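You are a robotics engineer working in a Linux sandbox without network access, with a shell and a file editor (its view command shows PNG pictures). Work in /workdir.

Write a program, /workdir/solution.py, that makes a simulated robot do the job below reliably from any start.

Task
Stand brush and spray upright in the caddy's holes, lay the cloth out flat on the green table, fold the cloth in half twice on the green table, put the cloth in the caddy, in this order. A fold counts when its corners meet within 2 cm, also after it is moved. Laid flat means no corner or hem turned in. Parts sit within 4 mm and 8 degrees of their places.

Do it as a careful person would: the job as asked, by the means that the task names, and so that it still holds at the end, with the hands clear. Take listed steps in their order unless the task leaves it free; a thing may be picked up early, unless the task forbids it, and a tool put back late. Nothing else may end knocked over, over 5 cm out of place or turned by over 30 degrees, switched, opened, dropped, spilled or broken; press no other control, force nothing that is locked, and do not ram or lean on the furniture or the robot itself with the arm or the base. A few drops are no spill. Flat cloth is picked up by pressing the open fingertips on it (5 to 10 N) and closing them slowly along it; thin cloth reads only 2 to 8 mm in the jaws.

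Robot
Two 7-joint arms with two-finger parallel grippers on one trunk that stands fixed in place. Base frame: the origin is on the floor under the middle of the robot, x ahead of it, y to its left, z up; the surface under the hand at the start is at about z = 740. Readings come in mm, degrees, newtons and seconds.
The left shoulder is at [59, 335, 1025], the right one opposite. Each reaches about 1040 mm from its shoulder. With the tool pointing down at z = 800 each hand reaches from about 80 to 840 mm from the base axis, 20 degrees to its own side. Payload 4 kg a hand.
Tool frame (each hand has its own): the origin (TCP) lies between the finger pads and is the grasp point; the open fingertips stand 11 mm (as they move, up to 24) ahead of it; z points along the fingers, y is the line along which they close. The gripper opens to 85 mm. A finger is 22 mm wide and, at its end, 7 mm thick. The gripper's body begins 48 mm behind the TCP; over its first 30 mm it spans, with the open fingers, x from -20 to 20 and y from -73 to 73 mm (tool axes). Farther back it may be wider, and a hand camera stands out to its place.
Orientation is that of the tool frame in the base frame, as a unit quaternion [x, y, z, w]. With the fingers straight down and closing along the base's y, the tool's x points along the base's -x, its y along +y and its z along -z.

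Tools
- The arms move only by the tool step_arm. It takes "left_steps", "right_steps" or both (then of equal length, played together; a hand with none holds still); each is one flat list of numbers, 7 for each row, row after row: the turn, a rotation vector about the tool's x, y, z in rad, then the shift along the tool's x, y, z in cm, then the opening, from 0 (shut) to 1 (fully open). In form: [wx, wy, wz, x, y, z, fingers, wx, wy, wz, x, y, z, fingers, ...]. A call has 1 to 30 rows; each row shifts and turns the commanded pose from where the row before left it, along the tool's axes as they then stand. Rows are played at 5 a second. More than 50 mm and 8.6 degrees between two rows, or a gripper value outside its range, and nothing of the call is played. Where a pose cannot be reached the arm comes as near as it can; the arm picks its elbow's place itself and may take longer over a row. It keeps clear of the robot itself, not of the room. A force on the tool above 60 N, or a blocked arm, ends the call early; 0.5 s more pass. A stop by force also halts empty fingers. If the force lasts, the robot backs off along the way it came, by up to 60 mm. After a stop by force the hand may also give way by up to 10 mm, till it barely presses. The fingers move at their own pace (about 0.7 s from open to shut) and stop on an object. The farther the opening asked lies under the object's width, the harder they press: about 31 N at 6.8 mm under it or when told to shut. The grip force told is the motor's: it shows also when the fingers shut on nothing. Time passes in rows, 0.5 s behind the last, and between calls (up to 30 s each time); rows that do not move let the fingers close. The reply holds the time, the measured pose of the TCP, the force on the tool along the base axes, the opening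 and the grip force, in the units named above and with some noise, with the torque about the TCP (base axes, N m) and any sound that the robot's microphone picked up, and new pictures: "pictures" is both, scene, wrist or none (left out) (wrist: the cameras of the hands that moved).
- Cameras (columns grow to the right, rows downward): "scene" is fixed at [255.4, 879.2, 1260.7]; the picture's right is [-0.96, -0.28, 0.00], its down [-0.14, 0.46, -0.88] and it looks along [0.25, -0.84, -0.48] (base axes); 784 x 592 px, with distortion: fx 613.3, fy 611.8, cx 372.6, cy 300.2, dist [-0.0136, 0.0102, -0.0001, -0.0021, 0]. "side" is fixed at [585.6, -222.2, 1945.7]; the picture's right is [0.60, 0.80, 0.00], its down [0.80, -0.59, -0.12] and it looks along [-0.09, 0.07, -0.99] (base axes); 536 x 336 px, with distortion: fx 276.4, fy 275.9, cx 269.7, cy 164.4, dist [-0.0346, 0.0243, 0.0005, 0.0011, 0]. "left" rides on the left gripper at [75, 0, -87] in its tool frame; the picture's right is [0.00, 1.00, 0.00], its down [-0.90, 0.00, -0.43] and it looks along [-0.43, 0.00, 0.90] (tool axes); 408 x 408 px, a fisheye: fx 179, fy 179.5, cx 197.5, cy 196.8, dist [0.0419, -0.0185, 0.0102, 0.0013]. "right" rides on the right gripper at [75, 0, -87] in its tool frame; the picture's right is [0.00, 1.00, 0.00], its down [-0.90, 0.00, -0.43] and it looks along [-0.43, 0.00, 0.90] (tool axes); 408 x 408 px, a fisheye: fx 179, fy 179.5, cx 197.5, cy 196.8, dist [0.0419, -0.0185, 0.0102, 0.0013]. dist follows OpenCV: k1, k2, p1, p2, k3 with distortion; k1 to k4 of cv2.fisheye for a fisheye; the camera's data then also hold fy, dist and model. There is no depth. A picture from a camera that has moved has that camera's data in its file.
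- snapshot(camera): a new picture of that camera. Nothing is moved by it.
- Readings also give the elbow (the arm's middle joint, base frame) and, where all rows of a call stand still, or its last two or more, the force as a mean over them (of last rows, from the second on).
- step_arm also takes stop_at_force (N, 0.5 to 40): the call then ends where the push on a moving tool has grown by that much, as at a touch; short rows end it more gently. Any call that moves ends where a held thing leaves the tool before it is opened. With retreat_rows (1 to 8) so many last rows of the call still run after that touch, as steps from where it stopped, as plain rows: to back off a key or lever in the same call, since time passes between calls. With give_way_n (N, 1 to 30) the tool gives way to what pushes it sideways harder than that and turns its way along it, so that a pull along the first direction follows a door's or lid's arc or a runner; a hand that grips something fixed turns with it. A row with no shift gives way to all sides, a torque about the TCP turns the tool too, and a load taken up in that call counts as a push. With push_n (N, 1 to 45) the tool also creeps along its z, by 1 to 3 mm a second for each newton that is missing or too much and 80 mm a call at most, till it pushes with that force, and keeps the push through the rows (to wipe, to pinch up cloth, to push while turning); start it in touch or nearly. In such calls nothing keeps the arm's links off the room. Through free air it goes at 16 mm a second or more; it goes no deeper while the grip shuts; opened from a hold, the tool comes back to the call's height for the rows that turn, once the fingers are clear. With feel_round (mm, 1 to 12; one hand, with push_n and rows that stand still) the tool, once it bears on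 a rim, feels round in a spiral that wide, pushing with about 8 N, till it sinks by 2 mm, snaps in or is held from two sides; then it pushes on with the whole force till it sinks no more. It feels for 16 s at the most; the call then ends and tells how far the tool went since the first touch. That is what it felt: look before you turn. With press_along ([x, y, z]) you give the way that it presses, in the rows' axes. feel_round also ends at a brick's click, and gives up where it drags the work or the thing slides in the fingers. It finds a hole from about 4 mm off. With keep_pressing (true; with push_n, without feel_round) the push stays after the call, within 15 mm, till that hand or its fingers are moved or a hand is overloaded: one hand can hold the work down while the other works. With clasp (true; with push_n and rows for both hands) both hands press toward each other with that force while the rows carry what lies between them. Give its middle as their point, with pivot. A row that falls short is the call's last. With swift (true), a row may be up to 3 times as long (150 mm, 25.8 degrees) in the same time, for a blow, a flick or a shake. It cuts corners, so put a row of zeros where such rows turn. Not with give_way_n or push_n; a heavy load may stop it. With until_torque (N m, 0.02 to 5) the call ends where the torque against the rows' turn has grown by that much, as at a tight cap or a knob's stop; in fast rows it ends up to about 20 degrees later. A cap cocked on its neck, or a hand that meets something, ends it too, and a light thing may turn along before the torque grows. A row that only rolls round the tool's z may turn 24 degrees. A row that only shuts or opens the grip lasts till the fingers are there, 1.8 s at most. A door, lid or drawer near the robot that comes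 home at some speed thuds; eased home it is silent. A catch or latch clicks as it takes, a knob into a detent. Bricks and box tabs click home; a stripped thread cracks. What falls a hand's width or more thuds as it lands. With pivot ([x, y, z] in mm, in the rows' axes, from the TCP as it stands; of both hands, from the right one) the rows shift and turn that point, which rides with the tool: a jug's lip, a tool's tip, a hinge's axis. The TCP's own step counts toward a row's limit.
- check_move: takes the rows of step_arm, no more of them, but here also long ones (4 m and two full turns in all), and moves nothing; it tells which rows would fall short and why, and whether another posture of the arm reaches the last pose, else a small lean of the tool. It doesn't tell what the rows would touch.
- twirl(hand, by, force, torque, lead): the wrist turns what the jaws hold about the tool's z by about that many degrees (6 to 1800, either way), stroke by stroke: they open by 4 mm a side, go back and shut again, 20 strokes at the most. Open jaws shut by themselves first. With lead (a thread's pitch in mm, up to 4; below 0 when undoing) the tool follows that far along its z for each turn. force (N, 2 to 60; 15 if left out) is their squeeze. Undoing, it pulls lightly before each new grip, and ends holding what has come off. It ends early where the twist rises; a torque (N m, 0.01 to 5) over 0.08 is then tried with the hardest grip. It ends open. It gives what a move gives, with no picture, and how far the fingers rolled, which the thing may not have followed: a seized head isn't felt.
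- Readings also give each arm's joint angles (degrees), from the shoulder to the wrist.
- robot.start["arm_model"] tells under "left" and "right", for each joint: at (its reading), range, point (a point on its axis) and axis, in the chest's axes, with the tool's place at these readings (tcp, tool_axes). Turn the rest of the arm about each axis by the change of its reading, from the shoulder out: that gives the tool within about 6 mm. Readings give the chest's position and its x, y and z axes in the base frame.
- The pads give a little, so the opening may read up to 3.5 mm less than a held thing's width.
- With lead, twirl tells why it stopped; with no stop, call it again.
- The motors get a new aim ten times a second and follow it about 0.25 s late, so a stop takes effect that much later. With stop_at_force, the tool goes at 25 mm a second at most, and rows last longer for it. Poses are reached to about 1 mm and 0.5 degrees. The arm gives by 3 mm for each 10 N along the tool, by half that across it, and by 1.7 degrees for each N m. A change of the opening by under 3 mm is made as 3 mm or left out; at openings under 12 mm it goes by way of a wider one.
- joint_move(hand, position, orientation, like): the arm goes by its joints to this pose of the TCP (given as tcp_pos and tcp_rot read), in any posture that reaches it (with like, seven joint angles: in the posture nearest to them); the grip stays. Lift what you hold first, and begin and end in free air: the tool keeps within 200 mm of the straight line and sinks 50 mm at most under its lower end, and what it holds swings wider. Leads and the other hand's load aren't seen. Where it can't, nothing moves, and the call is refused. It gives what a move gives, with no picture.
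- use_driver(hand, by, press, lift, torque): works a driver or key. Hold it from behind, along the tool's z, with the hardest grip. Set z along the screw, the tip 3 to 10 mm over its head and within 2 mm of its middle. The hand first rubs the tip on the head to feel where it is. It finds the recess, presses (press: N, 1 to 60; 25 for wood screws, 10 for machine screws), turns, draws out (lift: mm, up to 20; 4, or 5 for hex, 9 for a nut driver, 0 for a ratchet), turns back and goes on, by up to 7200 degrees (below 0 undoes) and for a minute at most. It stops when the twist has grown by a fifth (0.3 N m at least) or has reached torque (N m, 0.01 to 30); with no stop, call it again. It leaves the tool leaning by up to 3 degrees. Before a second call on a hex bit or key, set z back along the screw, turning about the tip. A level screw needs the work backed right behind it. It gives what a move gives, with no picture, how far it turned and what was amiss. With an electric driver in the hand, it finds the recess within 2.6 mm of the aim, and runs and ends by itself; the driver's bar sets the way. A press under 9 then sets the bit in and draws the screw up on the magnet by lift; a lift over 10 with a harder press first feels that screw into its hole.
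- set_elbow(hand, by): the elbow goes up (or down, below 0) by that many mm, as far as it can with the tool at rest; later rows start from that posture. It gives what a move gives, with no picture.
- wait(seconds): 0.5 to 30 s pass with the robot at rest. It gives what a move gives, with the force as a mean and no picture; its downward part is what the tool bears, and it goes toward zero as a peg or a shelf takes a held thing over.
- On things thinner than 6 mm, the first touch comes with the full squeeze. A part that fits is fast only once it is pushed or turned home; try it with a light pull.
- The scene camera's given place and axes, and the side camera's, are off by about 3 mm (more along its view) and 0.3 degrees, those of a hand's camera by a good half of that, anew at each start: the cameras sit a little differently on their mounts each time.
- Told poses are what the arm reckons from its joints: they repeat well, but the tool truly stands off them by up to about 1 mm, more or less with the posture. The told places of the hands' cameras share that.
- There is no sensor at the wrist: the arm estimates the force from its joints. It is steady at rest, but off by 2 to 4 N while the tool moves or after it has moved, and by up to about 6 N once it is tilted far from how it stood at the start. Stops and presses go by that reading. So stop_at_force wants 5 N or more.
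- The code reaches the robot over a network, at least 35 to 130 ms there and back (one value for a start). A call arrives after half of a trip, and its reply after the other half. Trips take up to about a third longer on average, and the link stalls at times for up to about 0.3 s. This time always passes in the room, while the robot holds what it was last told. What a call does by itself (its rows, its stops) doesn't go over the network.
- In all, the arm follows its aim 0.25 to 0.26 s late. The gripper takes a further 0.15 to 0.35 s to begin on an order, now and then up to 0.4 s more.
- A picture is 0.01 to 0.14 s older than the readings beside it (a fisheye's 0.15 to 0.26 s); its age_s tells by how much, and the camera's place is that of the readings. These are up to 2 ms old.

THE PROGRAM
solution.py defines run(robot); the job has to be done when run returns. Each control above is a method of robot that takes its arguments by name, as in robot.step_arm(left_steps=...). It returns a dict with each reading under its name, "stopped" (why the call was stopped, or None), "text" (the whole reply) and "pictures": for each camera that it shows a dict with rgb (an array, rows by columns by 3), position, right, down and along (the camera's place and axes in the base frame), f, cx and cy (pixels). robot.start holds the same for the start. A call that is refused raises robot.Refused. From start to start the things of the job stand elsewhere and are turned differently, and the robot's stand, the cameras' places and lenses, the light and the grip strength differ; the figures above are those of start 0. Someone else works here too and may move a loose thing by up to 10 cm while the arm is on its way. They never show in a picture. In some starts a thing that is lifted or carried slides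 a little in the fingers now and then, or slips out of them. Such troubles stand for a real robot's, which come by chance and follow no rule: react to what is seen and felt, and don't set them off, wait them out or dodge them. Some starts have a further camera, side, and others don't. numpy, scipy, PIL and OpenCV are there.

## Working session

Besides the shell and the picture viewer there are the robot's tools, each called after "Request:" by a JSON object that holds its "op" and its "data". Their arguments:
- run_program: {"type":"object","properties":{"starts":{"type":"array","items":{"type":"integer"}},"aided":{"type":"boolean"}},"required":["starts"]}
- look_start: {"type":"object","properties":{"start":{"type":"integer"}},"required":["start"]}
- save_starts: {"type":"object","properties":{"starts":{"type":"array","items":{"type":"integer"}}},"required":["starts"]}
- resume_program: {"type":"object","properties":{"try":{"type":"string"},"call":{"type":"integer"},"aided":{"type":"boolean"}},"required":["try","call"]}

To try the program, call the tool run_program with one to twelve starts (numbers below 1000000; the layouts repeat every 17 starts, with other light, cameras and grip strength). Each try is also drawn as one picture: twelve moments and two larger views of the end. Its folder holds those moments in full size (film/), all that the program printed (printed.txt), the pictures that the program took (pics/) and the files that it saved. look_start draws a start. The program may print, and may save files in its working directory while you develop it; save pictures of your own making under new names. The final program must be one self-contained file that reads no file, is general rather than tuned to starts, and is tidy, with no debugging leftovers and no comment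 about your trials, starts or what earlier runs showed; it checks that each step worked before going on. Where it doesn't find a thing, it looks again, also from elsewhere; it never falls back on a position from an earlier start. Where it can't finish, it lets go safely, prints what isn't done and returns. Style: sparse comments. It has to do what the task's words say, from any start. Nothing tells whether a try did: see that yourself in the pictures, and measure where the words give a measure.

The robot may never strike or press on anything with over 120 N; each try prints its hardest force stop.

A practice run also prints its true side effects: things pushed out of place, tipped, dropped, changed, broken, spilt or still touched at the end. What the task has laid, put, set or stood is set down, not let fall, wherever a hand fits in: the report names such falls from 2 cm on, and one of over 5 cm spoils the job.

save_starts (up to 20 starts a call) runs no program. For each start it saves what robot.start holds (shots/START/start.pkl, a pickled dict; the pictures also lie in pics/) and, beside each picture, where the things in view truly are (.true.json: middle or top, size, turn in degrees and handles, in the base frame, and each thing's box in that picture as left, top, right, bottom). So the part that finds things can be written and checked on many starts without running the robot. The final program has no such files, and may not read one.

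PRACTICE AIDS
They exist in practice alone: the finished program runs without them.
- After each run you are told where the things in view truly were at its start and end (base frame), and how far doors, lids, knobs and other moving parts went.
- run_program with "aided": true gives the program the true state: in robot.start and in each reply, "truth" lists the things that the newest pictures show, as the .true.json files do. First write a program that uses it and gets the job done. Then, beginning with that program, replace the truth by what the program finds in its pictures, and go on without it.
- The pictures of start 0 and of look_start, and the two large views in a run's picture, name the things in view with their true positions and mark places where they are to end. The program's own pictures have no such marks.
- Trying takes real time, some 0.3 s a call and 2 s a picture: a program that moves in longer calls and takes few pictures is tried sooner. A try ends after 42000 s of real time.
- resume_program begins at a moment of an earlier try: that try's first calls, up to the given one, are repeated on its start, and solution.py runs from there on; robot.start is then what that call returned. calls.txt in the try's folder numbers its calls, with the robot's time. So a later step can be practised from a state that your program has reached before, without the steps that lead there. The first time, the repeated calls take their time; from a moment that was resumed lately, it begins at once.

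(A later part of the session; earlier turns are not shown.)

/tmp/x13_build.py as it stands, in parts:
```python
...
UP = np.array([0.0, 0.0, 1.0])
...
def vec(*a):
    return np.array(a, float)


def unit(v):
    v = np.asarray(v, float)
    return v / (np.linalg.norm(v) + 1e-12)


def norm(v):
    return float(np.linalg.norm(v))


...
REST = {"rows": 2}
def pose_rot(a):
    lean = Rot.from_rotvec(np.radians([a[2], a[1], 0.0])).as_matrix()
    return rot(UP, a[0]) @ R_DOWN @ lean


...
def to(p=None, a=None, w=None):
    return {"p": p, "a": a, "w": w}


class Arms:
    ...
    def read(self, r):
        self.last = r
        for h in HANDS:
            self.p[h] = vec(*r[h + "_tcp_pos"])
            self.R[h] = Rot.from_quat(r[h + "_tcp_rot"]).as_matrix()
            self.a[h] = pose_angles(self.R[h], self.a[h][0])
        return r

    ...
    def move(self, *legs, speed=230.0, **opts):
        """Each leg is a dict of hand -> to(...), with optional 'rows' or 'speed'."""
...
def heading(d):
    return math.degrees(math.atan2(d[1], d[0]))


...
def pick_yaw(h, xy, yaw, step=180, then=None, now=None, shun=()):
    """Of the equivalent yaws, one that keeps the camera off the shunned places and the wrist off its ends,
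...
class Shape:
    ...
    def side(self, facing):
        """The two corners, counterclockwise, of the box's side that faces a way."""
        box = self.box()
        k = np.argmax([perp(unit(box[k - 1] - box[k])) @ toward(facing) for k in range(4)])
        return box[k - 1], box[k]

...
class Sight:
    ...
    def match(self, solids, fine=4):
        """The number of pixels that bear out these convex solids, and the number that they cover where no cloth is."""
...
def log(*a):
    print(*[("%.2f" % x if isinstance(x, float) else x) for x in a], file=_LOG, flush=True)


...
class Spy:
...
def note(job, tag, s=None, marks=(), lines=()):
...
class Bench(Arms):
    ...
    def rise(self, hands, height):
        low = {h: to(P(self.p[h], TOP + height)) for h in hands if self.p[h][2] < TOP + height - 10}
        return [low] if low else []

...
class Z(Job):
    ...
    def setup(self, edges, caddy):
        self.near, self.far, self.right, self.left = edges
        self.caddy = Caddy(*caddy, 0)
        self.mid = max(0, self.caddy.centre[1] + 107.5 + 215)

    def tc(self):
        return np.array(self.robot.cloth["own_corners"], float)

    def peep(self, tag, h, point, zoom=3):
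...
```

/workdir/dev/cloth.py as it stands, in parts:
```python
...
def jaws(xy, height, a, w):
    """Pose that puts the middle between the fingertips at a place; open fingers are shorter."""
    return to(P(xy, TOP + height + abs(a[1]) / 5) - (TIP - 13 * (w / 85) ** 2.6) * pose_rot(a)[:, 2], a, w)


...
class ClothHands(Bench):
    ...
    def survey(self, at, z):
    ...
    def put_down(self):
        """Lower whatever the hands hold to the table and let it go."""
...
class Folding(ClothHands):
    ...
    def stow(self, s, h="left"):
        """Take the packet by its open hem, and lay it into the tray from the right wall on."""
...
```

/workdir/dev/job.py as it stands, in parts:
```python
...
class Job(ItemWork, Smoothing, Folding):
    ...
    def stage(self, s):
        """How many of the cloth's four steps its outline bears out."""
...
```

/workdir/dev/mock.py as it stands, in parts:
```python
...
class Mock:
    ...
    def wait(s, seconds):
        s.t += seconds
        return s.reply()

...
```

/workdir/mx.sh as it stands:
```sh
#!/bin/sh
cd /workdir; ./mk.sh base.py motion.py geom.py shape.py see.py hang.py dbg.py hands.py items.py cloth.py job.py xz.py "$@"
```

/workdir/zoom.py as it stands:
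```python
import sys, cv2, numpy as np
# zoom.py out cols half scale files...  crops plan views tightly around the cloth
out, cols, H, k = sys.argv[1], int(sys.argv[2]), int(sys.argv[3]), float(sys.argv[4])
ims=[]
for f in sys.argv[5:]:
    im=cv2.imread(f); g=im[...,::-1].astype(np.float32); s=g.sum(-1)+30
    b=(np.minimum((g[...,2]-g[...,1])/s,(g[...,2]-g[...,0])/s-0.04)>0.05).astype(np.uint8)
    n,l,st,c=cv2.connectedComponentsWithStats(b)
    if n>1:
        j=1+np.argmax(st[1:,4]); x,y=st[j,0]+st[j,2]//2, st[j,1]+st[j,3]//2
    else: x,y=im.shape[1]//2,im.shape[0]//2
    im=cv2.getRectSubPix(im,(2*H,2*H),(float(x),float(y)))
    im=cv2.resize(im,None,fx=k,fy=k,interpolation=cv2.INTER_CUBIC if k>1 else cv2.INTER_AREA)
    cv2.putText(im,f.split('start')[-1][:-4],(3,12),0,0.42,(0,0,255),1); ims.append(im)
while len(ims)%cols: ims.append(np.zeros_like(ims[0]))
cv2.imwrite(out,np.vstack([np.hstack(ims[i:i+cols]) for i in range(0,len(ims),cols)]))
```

View /tmp/z.png

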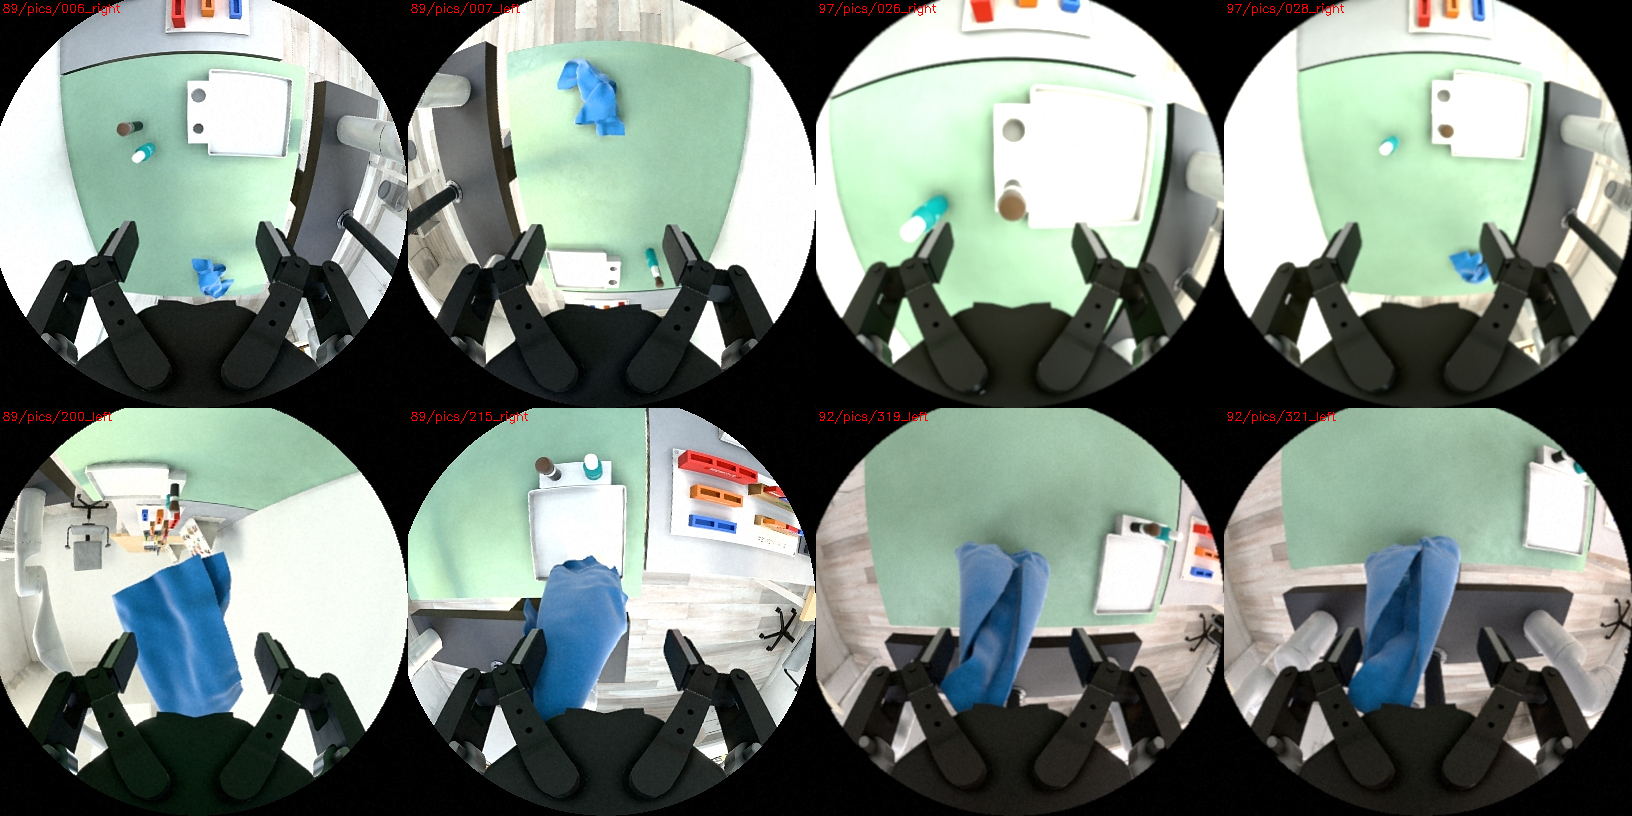

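```bash
cd /workdir; cat > b9.py <<'EOF'
import sys,re,glob,json,numpy as np
np.set_printoptions(precision=0,suppress=True,linewidth=220)
def C(l): return np.array(json.loads(re.search(r'\[\[.*?\]\]',l).group(0)),float)
for run in sys.argv[1:]:
  for f in sorted(glob.glob(f'/workdir/runs/{run}_start*/log.txt'),key=lambda f:int(f.split('start')[1].split('/')[0])):
    k=f.split('start')[1].split('/')[0]; L=open(f).read().split('\n'); idx=None; last=''
    for i,l in enumerate(L):
        m=re.match(r'== (\d+) (\w+)',l)
        tag=m.group(2) if m else (re.match(r'\s+peek (\w+)',l) or [0,''])[1]
        if tag=='quarter':
            c=C(l); o=np.argsort(c[:,1]); r=o[:2]; lf=o[2:]
            # the ply partner of each right corner is its neighbour along the long hem
            idx=True; print(k,m.group(1),'strip R',(c[r[1]]-c[r[0]]),'L',(c[lf[1]]-c[lf[0]]))
        if idx and tag in('overhang','scooped','down','stow','in','end4','end','first'):
            c=C(l)
            if tag in('overhang','scooped') and last in('quarter','overhang') and c[lf[0],1]-c[r[0],1]>200:
                print('      ',tag.ljust(8),'R',*[(c[j]-[*c[r[0],:2],740]) for j in r],'L',*[(c[j]-[*c[r[0],:2],740]) for j in lf])
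            elif tag in('down','stow','end4','end','first'):
                print('      ',tag.ljust(8),'R',*[(c[j]-[*c[r[0],:2],740]) for j in r],'L',*[(c[j]-[*c[r[0],:2],740]) for j in lf],'gap %.0f'%max(np.linalg.norm(a-b) for a in c for b in c), (m.group(1) if m else ''))
                if tag in('end4','end','first'): idx=None
        if m: last=tag
EOF
python3 b9.py 045 | grep -v scooped
```

```text
90 12 strip R [-1. 12.  0.] L [8. 6. 1.]
       overhang R [0. 0. 1.] [ 0. 11.  1.] L [ 10. 316.  -1.] [ 19. 323.  -4.]
       down     R [0. 0. 3.] [ 0. 11.  1.] L [ 4. 13. 21.] [17. 30. 41.] gap 51 
       stow     R [0. 0. 1.] [ 0. 11.  1.] L [-1. 10.  6.] [16. 15. 28.] gap 35 14
       end4     R [0. 0. 8.] [11.  2.  5.] L [10. -2. 12.] [ 13. -22.  28.] gap 33 16
90 26 strip R [ 2.  7. -2.] L [ 6.  0. -8.]
       overhang R [0. 0. 4.] [2. 7. 1.] L [  8. 316.   5.] [ 13. 315.  -5.]
       down     R [0. 0. 2.] [2. 7. 1.] L [ 6.  3. 10.] [12.  4. 15.] gap 18 
       stow     R [0. 0. 3.] [2. 7. 1.] L [4. 3. 7.] [10.  4. 11.] gap 13 28
       end4     R [0. 0. 7.] [ 7. -1.  5.] L [ 4. -6. 12.] [  5. -12.  18.] gap 17 30
92 11 strip R [ 8.  8. 13.] L [-2.  0.  5.]
       overhang R [0. 0. 3.] [ 8.  8. 16.] L [  1. 312.  -7.] [ -1. 315.   0.]
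       down     R [0. 0. 3.] [ 6.  7. 15.] L [ 0. 10. 22.] [-2.  6. 14.] gap 21 
       stow     R [0. 0. 2.] [ 4.  6. 14.] L [-2. 10. 17.] [-4.  8. 14.] gap 18 13
       end4     R [0. 0. 7.] [ 3. -4. 17.] L [ 8. -4. 18.] [ 5. -2. 18.] gap 14 15
93 13 strip R [-4.  4.  2.] L [-7.  5.  4.]
       overhang R [0. 0. 1.] [-3.  4.  3.] L [  2. 313.  -3.] [ -4. 320.   1.]
       down     R [0. 0. 1.] [-4.  4.  3.] L [-4. 12. 22.] [-8. -2. 13.] gap 25 
       stow     R [0. 0. 1.] [-4.  4.  3.] L [-5.  8. 10.] [-8. -3.  5.] gap 13 15
       end4     R [0. 0. 5.] [ 1. -2.  7.] L [ 4. -6. 15.] [-5.  1. 10.] gap 12 17
93 24 strip R [-6.  6. 13.] L [-3.  2.  1.]
       overhang R [0. 0. 2.] [-5.  7. 14.] L [  5. 316.  -7.] [  1. 318.  -5.]
       down     R [0. 0. 1.] [-5.  6. 14.] L [ 0.  9. 23.] [-4.  7. 23.] gap 24 
       stow     R [0. 0. 1.] [-6.  5.  9.] L [-4.  9. 14.] [-6.  5. 14.] gap 16 26
       end4     R [0. 0. 5.] [ 2.  2. 13.] L [ 7. -2. 18.] [ 2.  1. 17.] gap 15 28
94 10 strip R [ 3.  1. -9.] L [6. 6. 0.]
       overhang R [ 0.  0. 10.] [3. 1. 1.] L [  2. 310.  -4.] [  9. 311. -13.]
       down     R [ 0.  0. 10.] [3. 1. 1.] L [ 4.  6. 15.] [11. 16. 38.] gap 41 
       stow     R [ 0.  0. 10.] [3. 1. 1.] L [ 1.  6. 16.] [11.  8. 26.] gap 27 12
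       stow     R [0. 0. 3.] [ 4. -3. -3.] L [ 7.  2. 11.] [11. -5. 22.] gap 26 14
       end4     R [ 0.  0. 11.] [-2. -4.  5.] L [  1. -12.  17.] [ -4. -18.  27.] gap 26 16
96 10 strip R [-1.  6.  5.] L [-1.  2.  1.]
       overhang R [0. 0. 3.] [-2.  6.  8.] L [ -4. 315.  -1.] [ -5. 317.   0.]
       down     R [0. 0. 3.] [ 0.  6. 10.] L [ 0.  9. 18.] [ 1.  5. 17.] gap 17 
       stow     R [0. 0. 3.] [-1.  5.  3.] L [-2.  8. 11.] [-1.  4.  8.] gap 11 12
       end4     R [0. 0. 7.] [ 4.  0. 10.] L [ 3. -8. 18.] [-1. -6. 15.] gap 14 14
96 31 strip R [  0.   1. -14.] L [  1.   2. -10.]
       overhang R [ 0.  0. 14.] [0. 0. 1.] L [  0. 313.   9.] [  1. 314.  -4.]
       down     R [ 0.  0. 10.] [0. 1. 1.] L [ 3.  2. 11.] [ 4.  4. 18.] gap 18 
       stow     R [0. 0. 6.] [1. 1. 1.] L [2. 3. 8.] [ 4.  4. 13.] gap 13 33
       end4     R [ 0.  0. 10.] [3. 0. 5.] L [ 3. -5. 12.] [ 4. -9. 17.] gap 15 35
98 18 strip R [-3.  5.  0.] L [-2.  3.  2.]
       overhang R [0. 0. 1.] [-3.  6.  2.] L [  2. 314.  -2.] [ -1. 318.   0.]
       down     R [0. 0. 2.] [-2.  5.  2.] L [ 1. 14. 24.] [-2.  7. 19.] gap 26 
       stow     R [0. 0. 1.] [-3.  6.  2.] L [-3. 11. 10.] [-5.  6.  5.] gap 15 20
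       end4     R [0. 0. 5.] [5. 1. 6.] L [ 8. -6. 14.] [ 3. -1. 10.] gap 13 22
99 23 strip R [1. 8. 0.] L [ -4.  21. -12.]
       overhang R [0. 0. 1.] [2. 8. 1.] L [ 20. 302.  13.] [ 17. 322.  -3.]
       down     R [0. 0. 1.] [1. 8. 1.] L [12. 29.  5.] [ 6. 16. 18.] gap 32 
       stow     R [0. 0. 1.] [1. 9. 1.] L [11. 30.  5.] [ 6. 17. 19.] gap 32 25
       end4     R [0. 0. 5.] [8. 0. 6.] L [ 30. -10.   9.] [18. -8. 22.] gap 32 27
100 16 strip R [-5.  7.  2.] L [ 5.  1. -4.]
       overhang R [0. 0. 2.] [-4.  7.  5.] L [  1. 314.  -7.] [  6. 313. -14.]
       down     R [0. 0. 2.] [-3.  7.  4.] L [-1.  3.  7.] [ 1.  6. 20.] gap 19 
       stow     R [0. 0. 1.] [-4.  7.  2.] L [-5.  4.  3.] [-1.  5.  9.] gap 9 18
       end4     R [0. 0. 5.] [5. 2. 7.] L [3. 3. 8.] [ 6.  0. 13.] gap 10 20
104 14 strip R [-3.  5.  0.] L [-3.  4.  2.]
       overhang R [0. 0. 2.] [-3.  5.  2.] L [  9. 318.   0.] [  5. 322.   3.]
       down     R [0. 0. 2.] [-2.  4.  2.] L [ 8. 16. 21.] [ 2.  8. 15.] gap 26 
       stow     R [0. 0. 2.] [-3.  4.  2.] L [ 6. 14. 16.] [0. 7. 5.] gap 21 16
       end4     R [0. 0. 6.] [2. 0. 8.] L [ 10. -16.  19.] [ 4. -7. 10.] gap 23 18
```

```bash
cd /workdir; python3 zoom.py /tmp/z.png 6 100 1.3 $(ls runs/045_start*/*_stow.png | grep -v "94/14"); python3 zoom.py /tmp/y.png 6 175 0.75 $(ls runs/045_start*/*_quarter.png)
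```

```text
(no output)
```

View /tmp/z.png

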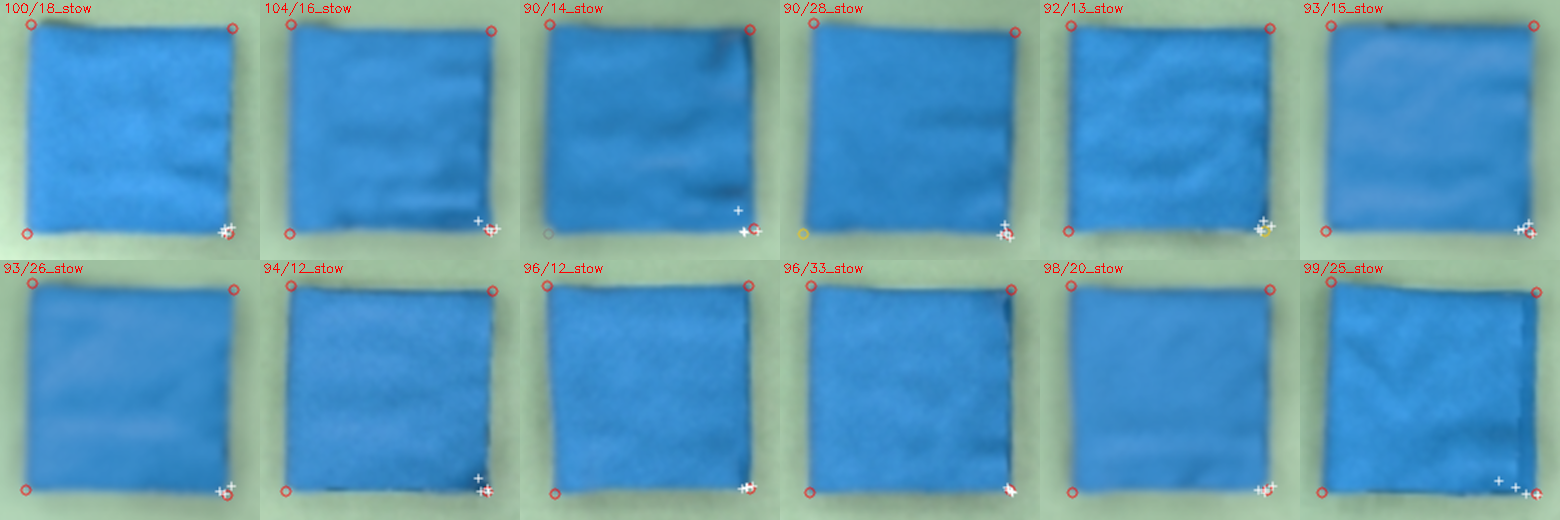

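```bash
cd /workdir; sed -n '/def press/,/^class Stowing/p' dev/old/r037/cloth.py | head -70; sed -n '/def close_up/,/return/p' dev/old/r037/*.py | head -40; python3 b3.py 037 | grep -i "packet" | cut -c1-220; grep -h "peek" runs/037_start*/log.txt | grep -i "press\|clos" | cut -c1-200 | head -20
```

```text
    def press(self, grips, widths, push):
        """Press the fingertips on the cloth and close or open them along it."""
        under = {h: self.p[h] - jaws(xy, 0, a, self.w[h])["p"] for h, (xy, a) in grips.items()}
        steps = [self.w[h] for h in grips][:1] * 4 + list(np.linspace(*widths, round(np.ptp(widths) / 7) + 1))[1:]
        self.move(*[{h: to(jaws(xy, 0, a, w)["p"] + under[h], a, w) for h, (xy, a) in grips.items()} for w in steps], push_n=push)

    def pinch(self, grips, widths=(40, 10), pile=0, seen=None, push=7):
        if not self.approach(grips, widths[0], pile, seen):
            return False
        self.press(grips, widths, push)
        self.move({h: to(self.p[h] + UP * 3.5) for h in grips})
        return self.shut(grips)

    def let_go(self, hands, width=26):
        self.move({h: to(w=width) for h in hands}, {"rows": 2}, {h: to(self.p[h] - self.R[h][:, 2] * 55) for h in hands}, speed=120)

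    def put_down(self):
        """Lower whatever the hands hold to the table and let it go."""
        shut = [h for h in HANDS if self.w[h] == 0]
        high = [h for h in shut if self.holds(h) and self.tip(h)[2] > TOP + 30]
        if high:
            self.move(*self.rise(shut, 110), {h: tip_to(h, vec(480, self.mid + OUT[h] * 90, TOP + 20), self.a[h][0]) for h in high})
        if shut:
            self.let_go(shut)

    def draw(self, edge, path, speed, y=0):
        """Take an edge through places (from the table's near edge, height, roll); tells whether it is still held."""
        if all(map(self.holds, HANDS)):
            self.move(*[edge.at(vec(self.near + x, self.mid + y), *pose) for x, *pose in path], speed=speed)
        return all(map(self.holds, HANDS))

    def comb_place(self, h):
        return vec(self.near - 60, self.mid + OUT[h] * 140)

    @staticmethod
    def comb(hang, roll=0):
        """A path that draws a hanging hem over the table's near edge, so that no corner lands pointing ahead."""
        return [(-62, hang + 20, roll), (-60, hang + 2, roll), (-25, hang - 42, roll), (60, hang - 53, roll)]


class Unfolding(ClothHands):
    tried, relaid = (), 0
    last_held, strokes = vec(1, 0), ()

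    def reach_in(self, h, point, aim, back, w=None):
        """Pose of a nearly level hand, camera below, that stands back from a point."""
        yaw = INWARD[h] + OUT[h] * aim
        a = leaned(yaw, toward(yaw) * 76)
        return to(point - back * pose_rot(a)[:, 2], a, w)

    def sight_tip(self, h, top, height):
        """Find the lowest corner of the hanging cloth from two sides."""
        views = []
        for _ in range(4):
            self.move({h: self.reach_in(h, P(top, height + 50), (-25, 15)[len(views)], 125, 85)}, REST)
            cam = self.look(h)
            tips = hanging_tips(cam, top)
            was, height = height, np.clip(tips[0][2] if tips else height + 90, TOP + 100, top[2] - 170)
            if tips and height < was + 45:
                views.append((cam.p, tips))
            if len(views) == 2:
                return lowest_tip(views, top), height
        return None, height

    def catch_corner(self, h):
        """Let the cloth hang from hand h and take its lowest corner with the other hand."""
        f, here = other(h), self.tip(h)
        top, height = vec(520, self.mid + (25 if h == "left" else -15), TOP + 520), TOP + 170
        legs = [{h: tip_to(h, top, INWARD[h]), f: self.reach_in(f, P(top, height + 50), -25, 125, 85)}, {"rows": 3}]
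        if here[2] < TOP + 300:
    def close_up(self, s):
        corners = s.quad()[0]
        corner = corners[np.argmax(corners @ toward(225))]
        for off in (0, 50):  #D
            self.move({"left": self.camera_over("left", corner + toward(45) * (12 - off), 150, 45)}, REST)
            self.look("left")
            log("   closeup", self.robot.n, self.robot.cloth and self.robot.cloth["own_corners"], "corner", corner)  #D


class Stowing(ClothHands):
    def slide_out(self, s, edge, h="left"):
        """Slide the packet till its first fold stands out over the table's left edge."""
        fold, back = max(s.middle_lines(), key=lambda ends: ends[0][1] - ends[1][1])
        d = unit(fold - back)
        if not self.approach({h: (s.rim(fold, -d) - d * 52, vec(heading(d) + 90, 0, 0))}, 0, 6, s):
            return False
    def close_up(self, tag, hands=HANDS, scene=None):
        for h in hands:
            cam = self.look(h)
            u, v = cam.project(self.tip(h)).astype(int)
            im = cv2.resize(cv2.getRectSubPix(cam.rgb, (150, 120), (float(u), float(v - 15))), None, fx=1.6, fy=1.6, interpolation=cv2.INTER_CUBIC)
            cv2.putText(im, tag + " " + h[0], (2, 12), 0, 0.45, (255, 255, 0), 1)
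            self.tiles.append(im)
        if scene is not None:
            cam = self.look("scene")
            u, v = cam.project(scene)
            im = cv2.resize(cv2.getRectSubPix(cam.rgb, (300, 240), (float(u), float(v))), (240, 192), interpolation=cv2.INTER_AREA)
            cv2.putText(im, tag, (2, 12), 0, 0.45, (255, 255, 0), 1)
            self.tiles.append(im)
        c = self.tc()
        log("--", tag, "t", self.robot.t, "open", self.robot.cloth["lies_open"], "top", self.robot.cloth["top_z"], c.astype(int).tolist(),
            *[f"{h[0]}: w{self.width(h)} rel{min((p - self.tip(h) for p in c), key=norm)}" for h in hands])
        self.save()

    def plan(self, tag, xy, z=1.5, h="left"):
        s = self.view(h, vec(*xy), z=z)
        c = self.tc()
        im = s.image.astype(np.uint8).copy()
        for p in c:
            cv2.drawMarker(im, tuple(int(x) for x in (p[:2] - s.origin)[::-1]), (255, 0, 0), cv2.MARKER_CROSS, 5)
 A0.25 st11 [153, 157, 158, 158] gaps[4, 14, 16, 18, 20, 22] 19packet#179 20first#183 w4.1:24 21hang 22hang t389 23tent#210 w2.4:24 t252
 A0.26 st10 [151, 156, 157, 164] gaps[3, 20, 23, 23, 23, 38] 40packet#363 41stow#367 w3.5:23
 A0.25 st9 [156, 156, 158, 164] gaps[7, 7, 17, 19, 21, 23] 34packet#333 35stow#337 w10.5:27
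 A0.25 st7 [140, 151, 160, 169] gaps[4, 5, 7, 18, 20, 21] 35packet#298 36stow#302 w0.0:17 JM
 A0.24 st7 [138, 150, 157, 166] gaps[4, 5, 7, 18, 20, 21] 37packet#320 38stow#324 w0.0:18
 A0.24 st7 [138, 150, 159, 167] gaps[4, 5, 7, 17, 20, 21] 39packet#339 40stow#343 w0.0:18 JM
 A0.24 st7 [138, 150, 158, 167] gaps[4, 5, 7, 17, 20, 21] 41packet#360 42stow#364 weak 3.6:4 w3.2:23
 A0.25 st3 [155, 158, 158, 165] gaps[7, 7, 8, 11, 12, 18] 11packet#130 12first#134 w3.2:18 13hang 14hang 15hang 16hang
 A0.25 st16 [153, 153, 155, 161] gaps[9, 13, 17, 18, 30, 31] 30packet#305 31stow#309 weak 4.5:4 w3.2:26 JM
 A0.26 st8 [152, 156, 157, 166] gaps[8, 11, 16, 31, 36, 43] 34packet#318 35stow#322 weak 4.4:8 w3.6:25 JM
 A0.25 st2 [156, 156, 157, 159] gaps[4, 6, 9, 12, 12, 12] 16packet#160 17first#164 w2.3:41 18hang 19hang 20hang 21hang t335 22tent#206 w2.6:41 t271
 A0.26 st8 [154, 155, 157, 170] gaps[9, 12, 13, 14, 20, 20] 10packet#120 11first#124 weak 5.5:3 w3.3:24 12hang 13hang 14hang 15hang
```

```bash
cd /workdir; for k in 90 94 99 104 92 93; do echo == $k; grep "^== " runs/045_start$k/log.txt | grep -v "hang\|brush\|spray" | python3 -c "
import sys,re,json
for l in sys.stdin:
    c=json.loads(re.search(r'\[\[.*\]\]',l).group(0)); p=l.split()
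    print('  ',p[1],p[2].ljust(9),p[3],p[4],[x[2]-740 for x in c], 'top',float(p[-3])-740)
" | head -18; done
```

```text
== 90
   03 first     call=40 t=73.7 [1, 1, 1, 30] top 67.0
   05 tent      call=56 t=108.0 [6, 1, 20, 1] top 49.0
   06 wipe      call=68 t=131.5 [1, 1, 3, 1] top 32.0
   07 relay1    call=75 t=143.3 [1, 1, 2, 1] top 34.0
   08 relay-1   call=87 t=175.6 [1, 17, 1, 1] top 25.0
   09 wipe      call=100 t=217.5 [1, 1, 14, 2] top 15.0
   10 wipe      call=107 t=230.2 [1, 2, 15, 2] top 15.0
   11 halve     call=121 t=257.6 [1, 2, 11, 1] top 11.0
   12 quarter   call=133 t=294.0 [1, 1, 2, 1] top 16.0
   14 stow      call=157 t=339.7 [1, 1, 28, 6] top 28.0
   16 end4      call=180 t=379.8 [8, 5, 28, 12] top 28.0
   17 first     call=181 t=379.8 [8, 5, 28, 12] top 28.0
   20 tent      call=206 t=434.0 [7, 1, 1, 15] top 58.0
   21 wipe      call=218 t=460.6 [1, 1, 1, 3] top 20.0
   22 wipe      call=225 t=471.9 [1, 1, 1, 4] top 19.0
   23 relay-1   call=232 t=483.1 [1, 1, 1, 4] top 19.0
   24 wipe      call=243 t=508.9 [1, 4, 5, 4] top 15.0
   25 halve     call=250 t=522.1 [1, 1, 6, 4] top 12.0
== 94
   03 first     call=36 t=60.4 [3, 1, 5, 1] top 62.0
   05 tent      call=54 t=106.5 [1, 36, 12, 2] top 54.0
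   06 relay-1   call=67 t=139.0 [2, 16, 21, 1] top 47.0
   07 wipe      call=78 t=163.4 [9, 1, 23, 1] top 26.0
   08 wipe      call=85 t=176.4 [5, 1, 23, 1] top 23.0
   09 halve     call=99 t=204.0 [5, 1, 17, 1] top 17.0
   10 quarter   call=111 t=230.4 [10, 1, 1, 1] top 15.0
   12 stow      call=133 t=268.4 [10, 1, 26, 16] top 26.0
   14 stow      call=157 t=314.3 [3, -3, 22, 11] top 22.0
   16 end4      call=183 t=365.4 [11, 5, 27, 17] top 27.0
   17 first     call=184 t=365.4 [11, 5, 27, 17] top 27.0
   19 tent      call=200 t=402.7 [9, 1, 1, 1] top 83.0
   20 first     call=213 t=437.9 [1, 7, 2, 1] top 46.0
   24 tent      call=248 t=519.7 [3, 18, 1, 13] top 57.0
   25 relay1    call=261 t=552.6 [5, 4, 1, 7] top 26.0
   26 relay-1   call=273 t=589.5 [1, 1, 1, 7] top 26.0
   27 end0      call=285 t=618.4 [1, 1, 1, 1] top 14.0
== 99
   03 first     call=38 t=66.2 [1, 1, 9, 1] top 54.0
   06 tent      call=64 t=126.5 [1, 2, 19, 1] top 47.0
   08 tent      call=81 t=167.2 [20, 2, 7, 1] top 57.0
   09 wipe      call=95 t=194.2 [2, 1, 1, 1] top 47.0
   10 wipe      call=102 t=207.7 [1, 1, 1, 1] top 20.0
   11 wipe      call=109 t=219.6 [1, 1, 1, 1] top 21.0
   12 wipe      call=116 t=233.0 [1, 1, 1, 1] top 18.0
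   13 first     call=123 t=246.5 [1, 1, 1, 1] top 19.0
   15 tent      call=139 t=280.8 [1, 1, 6, 1] top 37.0
   16 wipe      call=152 t=312.6 [1, 1, 1, 1] top 33.0
   17 wipe      call=159 t=326.4 [1, 1, 1, 2] top 11.0
   18 relay1    call=166 t=338.2 [1, 1, 1, 2] top 14.0
   19 wipe      call=179 t=377.9 [1, 9, 3, 1] top 24.0
   20 wipe      call=186 t=391.2 [1, 9, 2, 1] top 16.0
   21 wipe      call=193 t=404.3 [1, 9, 2, 1] top 15.0
   22 halve     call=207 t=430.5 [1, 12, 2, 1] top 12.0
   23 quarter   call=219 t=461.1 [1, 14, 2, 1] top 14.0
   25 stow      call=241 t=510.3 [1, 5, 19, 1] top 21.0
== 104
   03 first     call=37 t=73.2 [2, 1, 1, 1] top 49.0
   06 tent      call=63 t=133.9 [10, 1, 17, 5] top 57.0
   07 wipe      call=75 t=159.7 [5, 1, 1, 3] top 38.0
   08 relay1    call=82 t=171.4 [2, 1, 1, 3] top 38.0
   09 relay-1   call=94 t=209.4 [1, 1, 4, 1] top 26.0
   10 wipe      call=106 t=238.6 [4, 11, 9, 1] top 19.0
   11 wipe      call=113 t=252.1 [3, 15, 2, 1] top 15.0
   12 wipe      call=127 t=280.1 [2, 15, 2, 1] top 15.0
   13 halve     call=134 t=293.1 [2, 15, 1, 1] top 15.0
   14 quarter   call=147 t=325.8 [2, 1, 3, 2] top 12.0
   16 stow      call=169 t=364.4 [2, 16, 5, 2] top 21.0
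   18 end4      call=195 t=417.4 [6, 19, 10, 8] top 29.0
== 92
   03 first     call=40 t=76.7 [1, 1, 1, 1] top 51.0
   07 tent      call=72 t=156.2 [3, 4, 14, 1] top 53.0
   08 wipe      call=85 t=187.2 [5, 3, 1, 14] top 27.0
   09 wipe      call=92 t=201.6 [5, 3, 1, 14] top 14.0
   10 halve     call=106 t=227.8 [6, 2, 1, 14] top 14.0
   11 quarter   call=118 t=254.3 [6, 1, 3, 16] top 16.0
   13 stow      call=139 t=294.8 [14, 17, 2, 14] top 17.0
   15 end4      call=163 t=341.9 [18, 18, 7, 17] top 20.0
   16 first     call=164 t=341.9 [18, 18, 7, 17] top 20.0
   19 tent      call=192 t=404.1 [10, 2, 9, 5] top 51.0
   20 relay1    call=204 t=429.9 [11, 6, 4, 6] top 25.0
   21 wipe      call=215 t=459.4 [12, 1, 2, 1] top 18.0
   22 wipe      call=222 t=472.6 [13, 1, 2, 1] top 18.0
   23 wipe      call=229 t=485.8 [13, 1, 5, 1] top 13.0
   24 halve     call=236 t=498.7 [13, 1, 5, 1] top 13.0
   25 first     call=248 t=526.1 [14, 1, 1, 3] top 24.0
   27 tent      call=265 t=571.4 [1, 1, 7, 79] top 93.0
   28 end0      call=279 t=604.3 [123, -33, 85, 366] top 386.0
== 93
   03 first     call=38 t=66.5 [2, 1, 1, 19] top 50.0
   05 tent      call=56 t=110.9 [17, 4, 1, 3] top 46.0
   07 tent      call=73 t=146.8 [8, 1, 1, 3] top 41.0
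   09 tent      call=85 t=173.0 [1, 1, 17, 2] top 53.0
   10 wipe      call=97 t=197.7 [9, 5, 1, 1] top 26.0
   11 wipe      call=111 t=226.1 [9, 12, 1, 1] top 12.0
   12 halve     call=118 t=238.8 [7, 2, 1, 1] top 8.0
   13 quarter   call=130 t=275.7 [5, 1, 1, 3] top 15.0
   15 stow      call=152 t=315.9 [5, 10, 1, 3] top 18.0
   17 end4      call=177 t=361.2 [10, 15, 5, 7] top 18.0
   18 first     call=178 t=361.2 [10, 15, 5, 7] top 18.0
   20 tent      call=194 t=401.0 [10, 17, 1, 1] top 42.0
   21 wipe      call=206 t=426.2 [1, 13, 4, 1] top 28.0
   22 wipe      call=213 t=439.0 [1, 13, 9, 1] top 22.0
   23 halve     call=220 t=451.8 [1, 11, 4, 1] top 11.0
   24 quarter   call=232 t=488.6 [2, 14, 1, 1] top 14.0
   26 stow      call=254 t=532.9 [14, 9, 1, 14] top 15.0
   28 end4      call=279 t=579.1 [17, 13, 5, 18] top 18.0
```

```bash
cd /workdir; cat > solution.py <<'EOF'
import time
def run(robot):
    print("begin", time.time())
    robot.wait(seconds=6)
    print("end", time.time())
EOF
```

```text
(no output)
```

Request:
{"op": "resume_program", "data": {"try": "045_start97", "call": 1, "aided": true}}

```text
start 97: the program ran to its end; ended at 9 s after 1 calls; force stops 0; side effects: none; picture: runs/046_start97/film.png
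truly, at the start (base frame, mm): dusting brush middle [755.0, -209.0, 797.0], turned 45.0 degrees; screen spray middle [604.0, -255.0, 796.0], turned 133.0 degrees; cloth middle [339.0, 197.0, 759.0], its own corners [[433.0, 142.0, 741.0], [360.0, 154.0, 741.0], [239.0, 211.0, 745.0], [413.0, 182.0, 767.0]], 20% lying open; green table top [535.0, -40.0, 740.0], turned -90.0 degrees; caddy top [345.0, -330.0, 744.0], turned -90.0 degrees; caddy middle [370.0, -330.0, 757.0], turned -90.0 degrees
truly, at the end (base frame, mm): dusting brush middle [755.0, -209.0, 797.0], turned 45.0 degrees; screen spray middle [604.0, -255.0, 796.0], turned 133.0 degrees; cloth middle [339.0, 197.0, 759.0], its own corners [[433.0, 142.0, 741.0], [360.0, 154.0, 741.0], [239.0, 211.0, 745.0], [413.0, 182.0, 767.0]], 20% lying open; green table top [535.0, -40.0, 740.0], turned -90.0 degrees; caddy top [345.0, -330.0, 744.0], turned -90.0 degrees; caddy middle [370.0, -330.0, 757.0], turned -90.0 degrees
begin 1798585580.6624334
end 1798585589.9138548
```

Request:
{"op": "resume_program", "data": {"try": "045_start98", "call": 1, "aided": true}}

```text
start 98: the program ran to its end; ended at 8 s after 1 calls; force stops 0; side effects: none; picture: runs/047_start98/film.png
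truly, at the start (base frame, mm): dusting brush middle [662.0, -247.0, 797.0], turned 139.0 degrees; screen spray middle [769.0, -431.0, 796.0], turned -50.0 degrees; cloth middle [489.0, 192.0, 760.0], its own corners [[577.0, 162.0, 741.0], [493.0, 193.0, 741.0], [431.0, 148.0, 741.0], [575.0, 160.0, 743.0]], 18% lying open; green table top [585.0, -90.0, 740.0], turned -90.0 degrees; caddy top [395.0, -380.0, 744.0], turned -90.0 degrees; fake review tile middle [475.0, -879.0, 789.0], turned -90.0 degrees; spam tile middle [550.0, -848.0, 811.0], turned -90.0 degrees; complaint tile middle [550.0, -910.0, 811.0], turned -90.0 degrees; spam tile middle [475.0, -941.0, 789.0], turned -90.0 degrees; fake review tile middle [550.0, -972.0, 811.0], turned -90.0 degrees; complaint tile middle [475.0, -1003.0, 789.0], turned -90.0 degrees; caddy middle [420.0, -380.0, 757.0], turned -90.0 degrees
truly, at the end (base frame, mm): dusting brush middle [662.0, -247.0, 797.0], turned 139.0 degrees; screen spray middle [769.0, -431.0, 796.0], turned -50.0 degrees; cloth middle [489.0, 192.0, 760.0], its own corners [[577.0, 162.0, 741.0], [493.0, 193.0, 741.0], [431.0, 148.0, 741.0], [575.0, 160.0, 743.0]], 18% lying open; green table top [585.0, -90.0, 740.0], turned -90.0 degrees; caddy top [395.0, -380.0, 744.0], turned -90.0 degrees; fake review tile middle [475.0, -879.0, 789.0], turned -90.0 degrees; spam tile middle [550.0, -848.0, 811.0], turned -90.0 degrees; complaint tile middle [550.0, -910.0, 811.0], turned -90.0 degrees; spam tile middle [475.0, -941.0, 789.0], turned -90.0 degrees; fake review tile middle [550.0, -972.0, 811.0], turned -90.0 degrees; complaint tile middle [475.0, -1003.0, 789.0], turned -90.0 degrees; caddy middle [420.0, -380.0, 757.0], turned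 -90.0 degrees
begin 1798585638.0592792
end 1798585647.9585693
```

```bash
cd /workdir; grep -n "edge\|camera" runs/045_start94/log.txt | head -3; cat > dev/x14.py <<'EOF'


def flatten(j, h, tip, inward, pile, w=22, rows=3, push=8, depth=22):
    yaw = pick_yaw(h, tip, heading(inward) + 90, now=j.a[h][0])

    def at(d, height):
        return {h: jaws(tip + inward * d, height, vec(yaw, 0, 0), w)}
    j.move(*j.rise([h], 90), at(depth + 35, 70), at(depth + 35, pile + 12), {**at(depth, pile + 3), "speed": 60})
    j.move({h: to(), "rows": rows}, push_n=push)
    pk(j, "pressed")
    j.move({h: to(j.p[h] + UP * 50)}, REST)
    pk(j, "lifted")


def pk(j, tag):
    j.peep(tag, "scene", np.mean(j.tc(), 0), 5)
    c = j.tc()
    log("   peek", tag, "gap %.0f" % max(norm(a - b) for a in c for b in c), (c - (*c[0, :2], 740)).astype(int).tolist(), "top", j.robot.cloth["top_z"])


def run(robot):
    robot = Spy(robot)
    j = Z(robot)
    j.setup((184, 880, -486, 398), (347.2, -332.2))
    j.edge = vec(430, 398.2)
    j.camera_error = pose_rot((0, 0, 0)).T @ vec(0.2, -1.8, 0)
    s = j.survey(vec(430, 190), 6)
    j.stage(s)
    pk(j, "before")
    fold, corner = s.side(180)
    inward = unit(s.centre - corner)
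    flatten(j, "left", corner, inward, 6)
    flatten(j, "left", corner, inward, 6, rows=20, push=15)
    s = j.survey(vec(430, 190), 6)
    j.stage(s)
    j.stow(s)
    j.put_down()
    s = j.survey(j.caddy.centre, 10)
    j.stage(s)
    pk(j, "tray")
    corner = s.side(90)[1]
    flatten(j, "right", corner, unit(s.centre - corner), 10)
    s = j.survey(j.caddy.centre, 10)
    j.stage(s)
    note(j, "end", s)
EOF
./mx.sh x14.py
```

```text
115:   camera [-0.2  1.8] true [2.3 2.7]
117:   edge -1.8
ok
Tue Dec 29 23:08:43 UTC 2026
```

Request:
{"op": "resume_program", "data": {"try": "045_start94", "call": 133, "aided": true}}

```text
start 94: the program ran to its end; ended at 344 s after 50 calls; force stops 0; side effects: none; picture: runs/048_start94/film.png
truly, at the start (base frame, mm): dusting brush middle [641.0, -180.0, 797.0], turned 11.0 degrees; screen spray middle [553.0, -385.0, 796.0], turned 91.0 degrees; cloth middle [441.0, 186.0, 758.0], its own corners [[492.0, 69.0, 743.0], [455.0, 155.0, 741.0], [356.0, 226.0, 745.0], [345.0, 202.0, 741.0]], 22% lying open; green table top [535.0, -40.0, 740.0], turned -90.0 degrees; caddy top [345.0, -330.0, 744.0], turned -90.0 degrees; caddy middle [370.0, -330.0, 757.0], turned -90.0 degrees
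truly, at the end (base frame, mm): dusting brush middle [479.0, -289.0, 801.0], turned 11.0 degrees; screen spray middle [478.0, -370.0, 800.0], turned 90.0 degrees; cloth middle [347.0, -323.0, 749.0], its own corners [[266.0, -249.0, 748.0], [294.0, -249.0, 745.0], [273.0, -259.0, 764.0], [272.0, -252.0, 756.0]], 25% lying open; green table top [535.0, -40.0, 740.0], turned -90.0 degrees; caddy top [345.0, -330.0, 744.0], turned -90.0 degrees; caddy middle [370.0, -330.0, 757.0], turned -90.0 degrees
```

```bash
cd /workdir; cut -c1-200 runs/048_start94/log.txt | grep -v "^  #.*w85"
```

```text
   stage? area 0.240 stray 2.4 skew 2.5 whole True [153.9 154.  155.7 157.7] gaps [ 9. 10. 14. 16. 21. 27.] open 0.26
   peek before gap 27 [[0, 0, 10], [3, 1, 1], [11, 8, 26], [1, 6, 16]] top 766.00
  #5 t=273.6  | l [360.5, 123.6, 771.8] F[0.2, -0.5, -1.6] w21.6 g0.0 j[44, 35, 13, 122, -17, 25, 29]
  #6 t=274.8 {'push_n': 8} | l [361.3, 122.7, 768.1] F[-2.0, 0.0, 9.4] w21.9 g0.4 j[44, 36, 12, 122, -17, 24, 29]
   peek pressed gap 5 [[0, 0, 1], [3, 2, 0], [2, 1, 2], [-1, 5, 2]] top 758.00
  #8 t=276.3  | l [361.3, 122.9, 813.2] F[-1.1, -1.5, -1.3] w21.6 g0.1 j[46, 30, 16, 120, -14, 32, 26]
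   peek lifted gap 23 [[0, 0, 8], [4, 2, 1], [8, 6, 23], [2, 7, 15]] top 763.00
  #10 t=278.6  | l [359.8, 122.0, 773.1] F[-0.7, -0.4, -0.5] w21.6 g0.1 j[44, 35, 12, 122, -17, 24, 28]
  #11 t=283.1 {'push_n': 15} | l [361.2, 121.6, 767.8] F[-1.2, 2.0, 13.8] w22.4 g0.9 j[43, 36, 12, 122, -17, 23, 29]
   peek pressed gap 6 [[0, 0, 1], [3, 1, 0], [2, 1, 2], [-1, 5, 2]] top 758.00
  #13 t=284.7  | l [360.6, 122.2, 812.2] F[-0.4, -1.8, -0.8] w21.6 g0.2 j[45, 29, 15, 121, -14, 31, 26]
   peek lifted gap 22 [[0, 0, 7], [3, 1, 1], [7, 6, 22], [1, 6, 14]] top 762.00
   stage? area 0.239 stray 3.1 skew 3.8 whole True [153.4 154.  154.9 157.7] gaps [ 7.  9. 10. 14. 18. 22.] open 0.26
== 01 stow call=17 t=287.4 real=1584 true [[347, 106, 747], [350, 107, 741], [354, 112, 762], [348, 112, 754]] top 762.0 open 0.26
     area 0.263 whole True [[347.8 108.5] a93 r[153, 153] b1.3 w0.95] [[501.7 103.8] a87 r[153, 157] b2.8 w0.92] [[504.8 258.6] a89 r[153, 157] b3.3 w0.89] [[347.2 261.8] a87 r[153, 157] b4.8 w0.63]
  #18 t=289.8  | l [393.6, 175.9, 870.6] F[-1.1, 0.1, -0.6] w49.7 g0.1 j[45, 23, 27, 117, -15, 43, -8] | r [400.1, -329.5, 1040.5] F[0.2, -1.5, -1.2] w83.7 g0.0 j[-5, 6, -6, 102, 1, 73, -61]
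  #20 t=291.0  | l [392.6, 176.2, 789.1] F[-0.7, 0.6, -1.0] w49.7 g0.0 j[39, 33, 20, 121, -23, 29, -1]
  #21 t=291.7  | l [392.9, 174.9, 769.7] F[0.1, -1.5, 0.5] w49.7 g0.1 j[38, 36, 18, 122, -24, 25, 0]
  #22 t=292.7  | l [393.0, 174.9, 765.2] F[-0.9, -1.0, 0.2] w49.7 g0.3 j[38, 37, 18, 122, -25, 24, 0]
  #23 t=296.1 {'push_n': 6} | l [431.8, 377.2, 764.0] F[-1.1, -2.5, 8.3] w50.5 g1.4 j[-16, 38, -11, 120, 16, 24, 83]
  #24 t=297.0  | l [430.7, 377.9, 811.4] F[-0.3, -0.7, -0.7] w49.7 g0.0 j[-19, 31, -15, 118, 14, 32, 84]
== 02 overhang call=26 t=300.6 real=1645 true [[361, 422, 743], [362, 418, 738], [366, 415, 760], [367, 422, 751]] top 760.0 open 0.26
     area 0.266 whole True [[363.7 263.6] a87 r[157, 157] b3.3 w0.86] [[519.  265.9] a88 r[157, 153] b3.0 w0.92] [[515.8 427.4] a84 r[153, 161] b5.5 w0.45] [[362.  421.2] a86 r[157, 137] b3.5 w0.83]
   over 26 24:3 20:-2 17:20 24:11
  #27 t=305.3  | l [428.0, 415.2, 738.7] F[-0.1, -0.4, -2.2] w60.5 g0.0 j[-53, 81, -11, 77, -34, 89, 69] | r [299.7, -562.2, 1069.5] F[-0.7, -1.3, 0.2] w83.7 g0.0 j[-28, 3, 17, 99, -1, 78, -45]
  #28 t=306.8  | l [427.9, 427.2, 749.9] F[0.3, 0.7, -2.0] w11.9 g0.0 j[-53, 80, -10, 76, -34, 91, 67]
   peek scooped gap 23 [[361, 422, 747], [363, 418, 740], [366, 414, 762], [367, 421, 754]] top 762.00 tip [427.9 403.7 744.8]
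  #30 t=313.3  | l [427.8, 427.9, 749.7] F[0.4, 1.0, -2.1] w4.9 g6.5 j[-53, 80, -10, 76, -34, 91, 67]
   weak 4.9:6
  #31 t=315.6  | l [427.8, 427.8, 750.1] F[0.2, -0.2, -1.8] w4.1 g23.0 j[-53, 81, -11, 76, -34, 92, 67]
   pinched 4.1:23
  #32 t=318.6  | l [428.5, 284.9, 951.7] F[-1.6, 0.2, -2.2] w4.1 g22.7 j[-13, 17, -5, 109, -22, 59, 21]
  #33 t=321.7  | l [349.0, -118.3, 951.3] F[0.3, -0.6, -1.2] w4.1 g23.3 j[33, 24, -16, 105, -25, 32, -28]
   peek hung gap 58 [[308, -82, 922], [339, -78, 918], [291, -109, 930], [304, -95, 928]] top 948.00 tip [ 349.1 -130.3  930.5]
  #36 t=328.2  | l [336.3, -258.3, 780.7] F[-0.9, 0.2, -1.1] w4.1 g22.4 j[33, 57, -34, 99, -20, -2, -25]
   peek in gap 42 [[270, -252, 768], [290, -250, 746], [276, -271, 780], [275, -259, 775]] top 780.00 tip [ 336.  -273.7  762.3]
  #38 t=330.5  | l [337.6, -222.9, 823.6] F[0.1, -1.7, -2.7] w26.5 g0.1 j[28, 50, -36, 104, -20, 1, -25]
  #39 t=334.2  | l [398.3, 330.0, 1039.8] F[-1.0, -1.3, -0.1] w25.9 g0.0 j[16, 5, 18, 103, -2, 72, -58] | r [270.3, -330.7, 1074.2] F[-0.5, -3.0, -1.0] w83.7 g0.1 j[-5, -14, -3, 113, -1, 81, 2]
   stage? area 0.240 stray 2.2 skew 1.3 whole True [147.6 153.3 158.3 159.5] gaps [10. 14. 22. 25. 26. 36.] open 0.25
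   peek tray gap 36 [[0, 0, 23], [18, 1, 5], [10, -12, 38], [8, -2, 29]] top 778.00
  #43 t=338.0  | r [285.4, -262.0, 776.8] F[-0.8, -2.2, -0.5] w21.6 g0.0 j[15, 28, -2, 145, 6, 7, 24]
  #44 t=339.1 {'push_n': 8} | r [285.7, -262.0, 772.5] F[-1.4, -1.2, 8.7] w21.6 g0.5 j[16, 29, -1, 145, 6, 6, 24]
   peek pressed gap 28 [[0, 0, 5], [28, 1, 5], [3, -5, 7], [5, -2, 6]] top 764.00
  #46 t=340.6  | r [285.7, -261.9, 820.0] F[-0.6, -0.4, -1.3] w21.6 g0.0 j[12, 18, -5, 142, 4, 20, 25]
   peek lifted gap 30 [[0, 0, 8], [28, 0, 5], [7, -10, 24], [6, -3, 16]] top 764.00
   stage? area 0.241 stray 2.4 skew 1.3 whole True [148.5 153.8 158.3 159. ] gaps [10. 11. 20. 25. 28. 30.] open 0.25
== 03 end call=50 t=343.4 real=1988 true [[266, -249, 748], [294, -249, 745], [273, -259, 764], [272, -252, 756]] top 764.0 open 0.25
     area 0.265 whole True [[ 276.4 -407.7] a88 r[149, 157] b2.7 w0.94] [[ 424.8 -402.5] a90 r[157, 149] b3.0 w0.92] [[ 422.4 -243.5] a88 r[153, 157] b3.7 w0.82] [[ 268.7 -249.7] a91 r[161, 153] b1.7 
```

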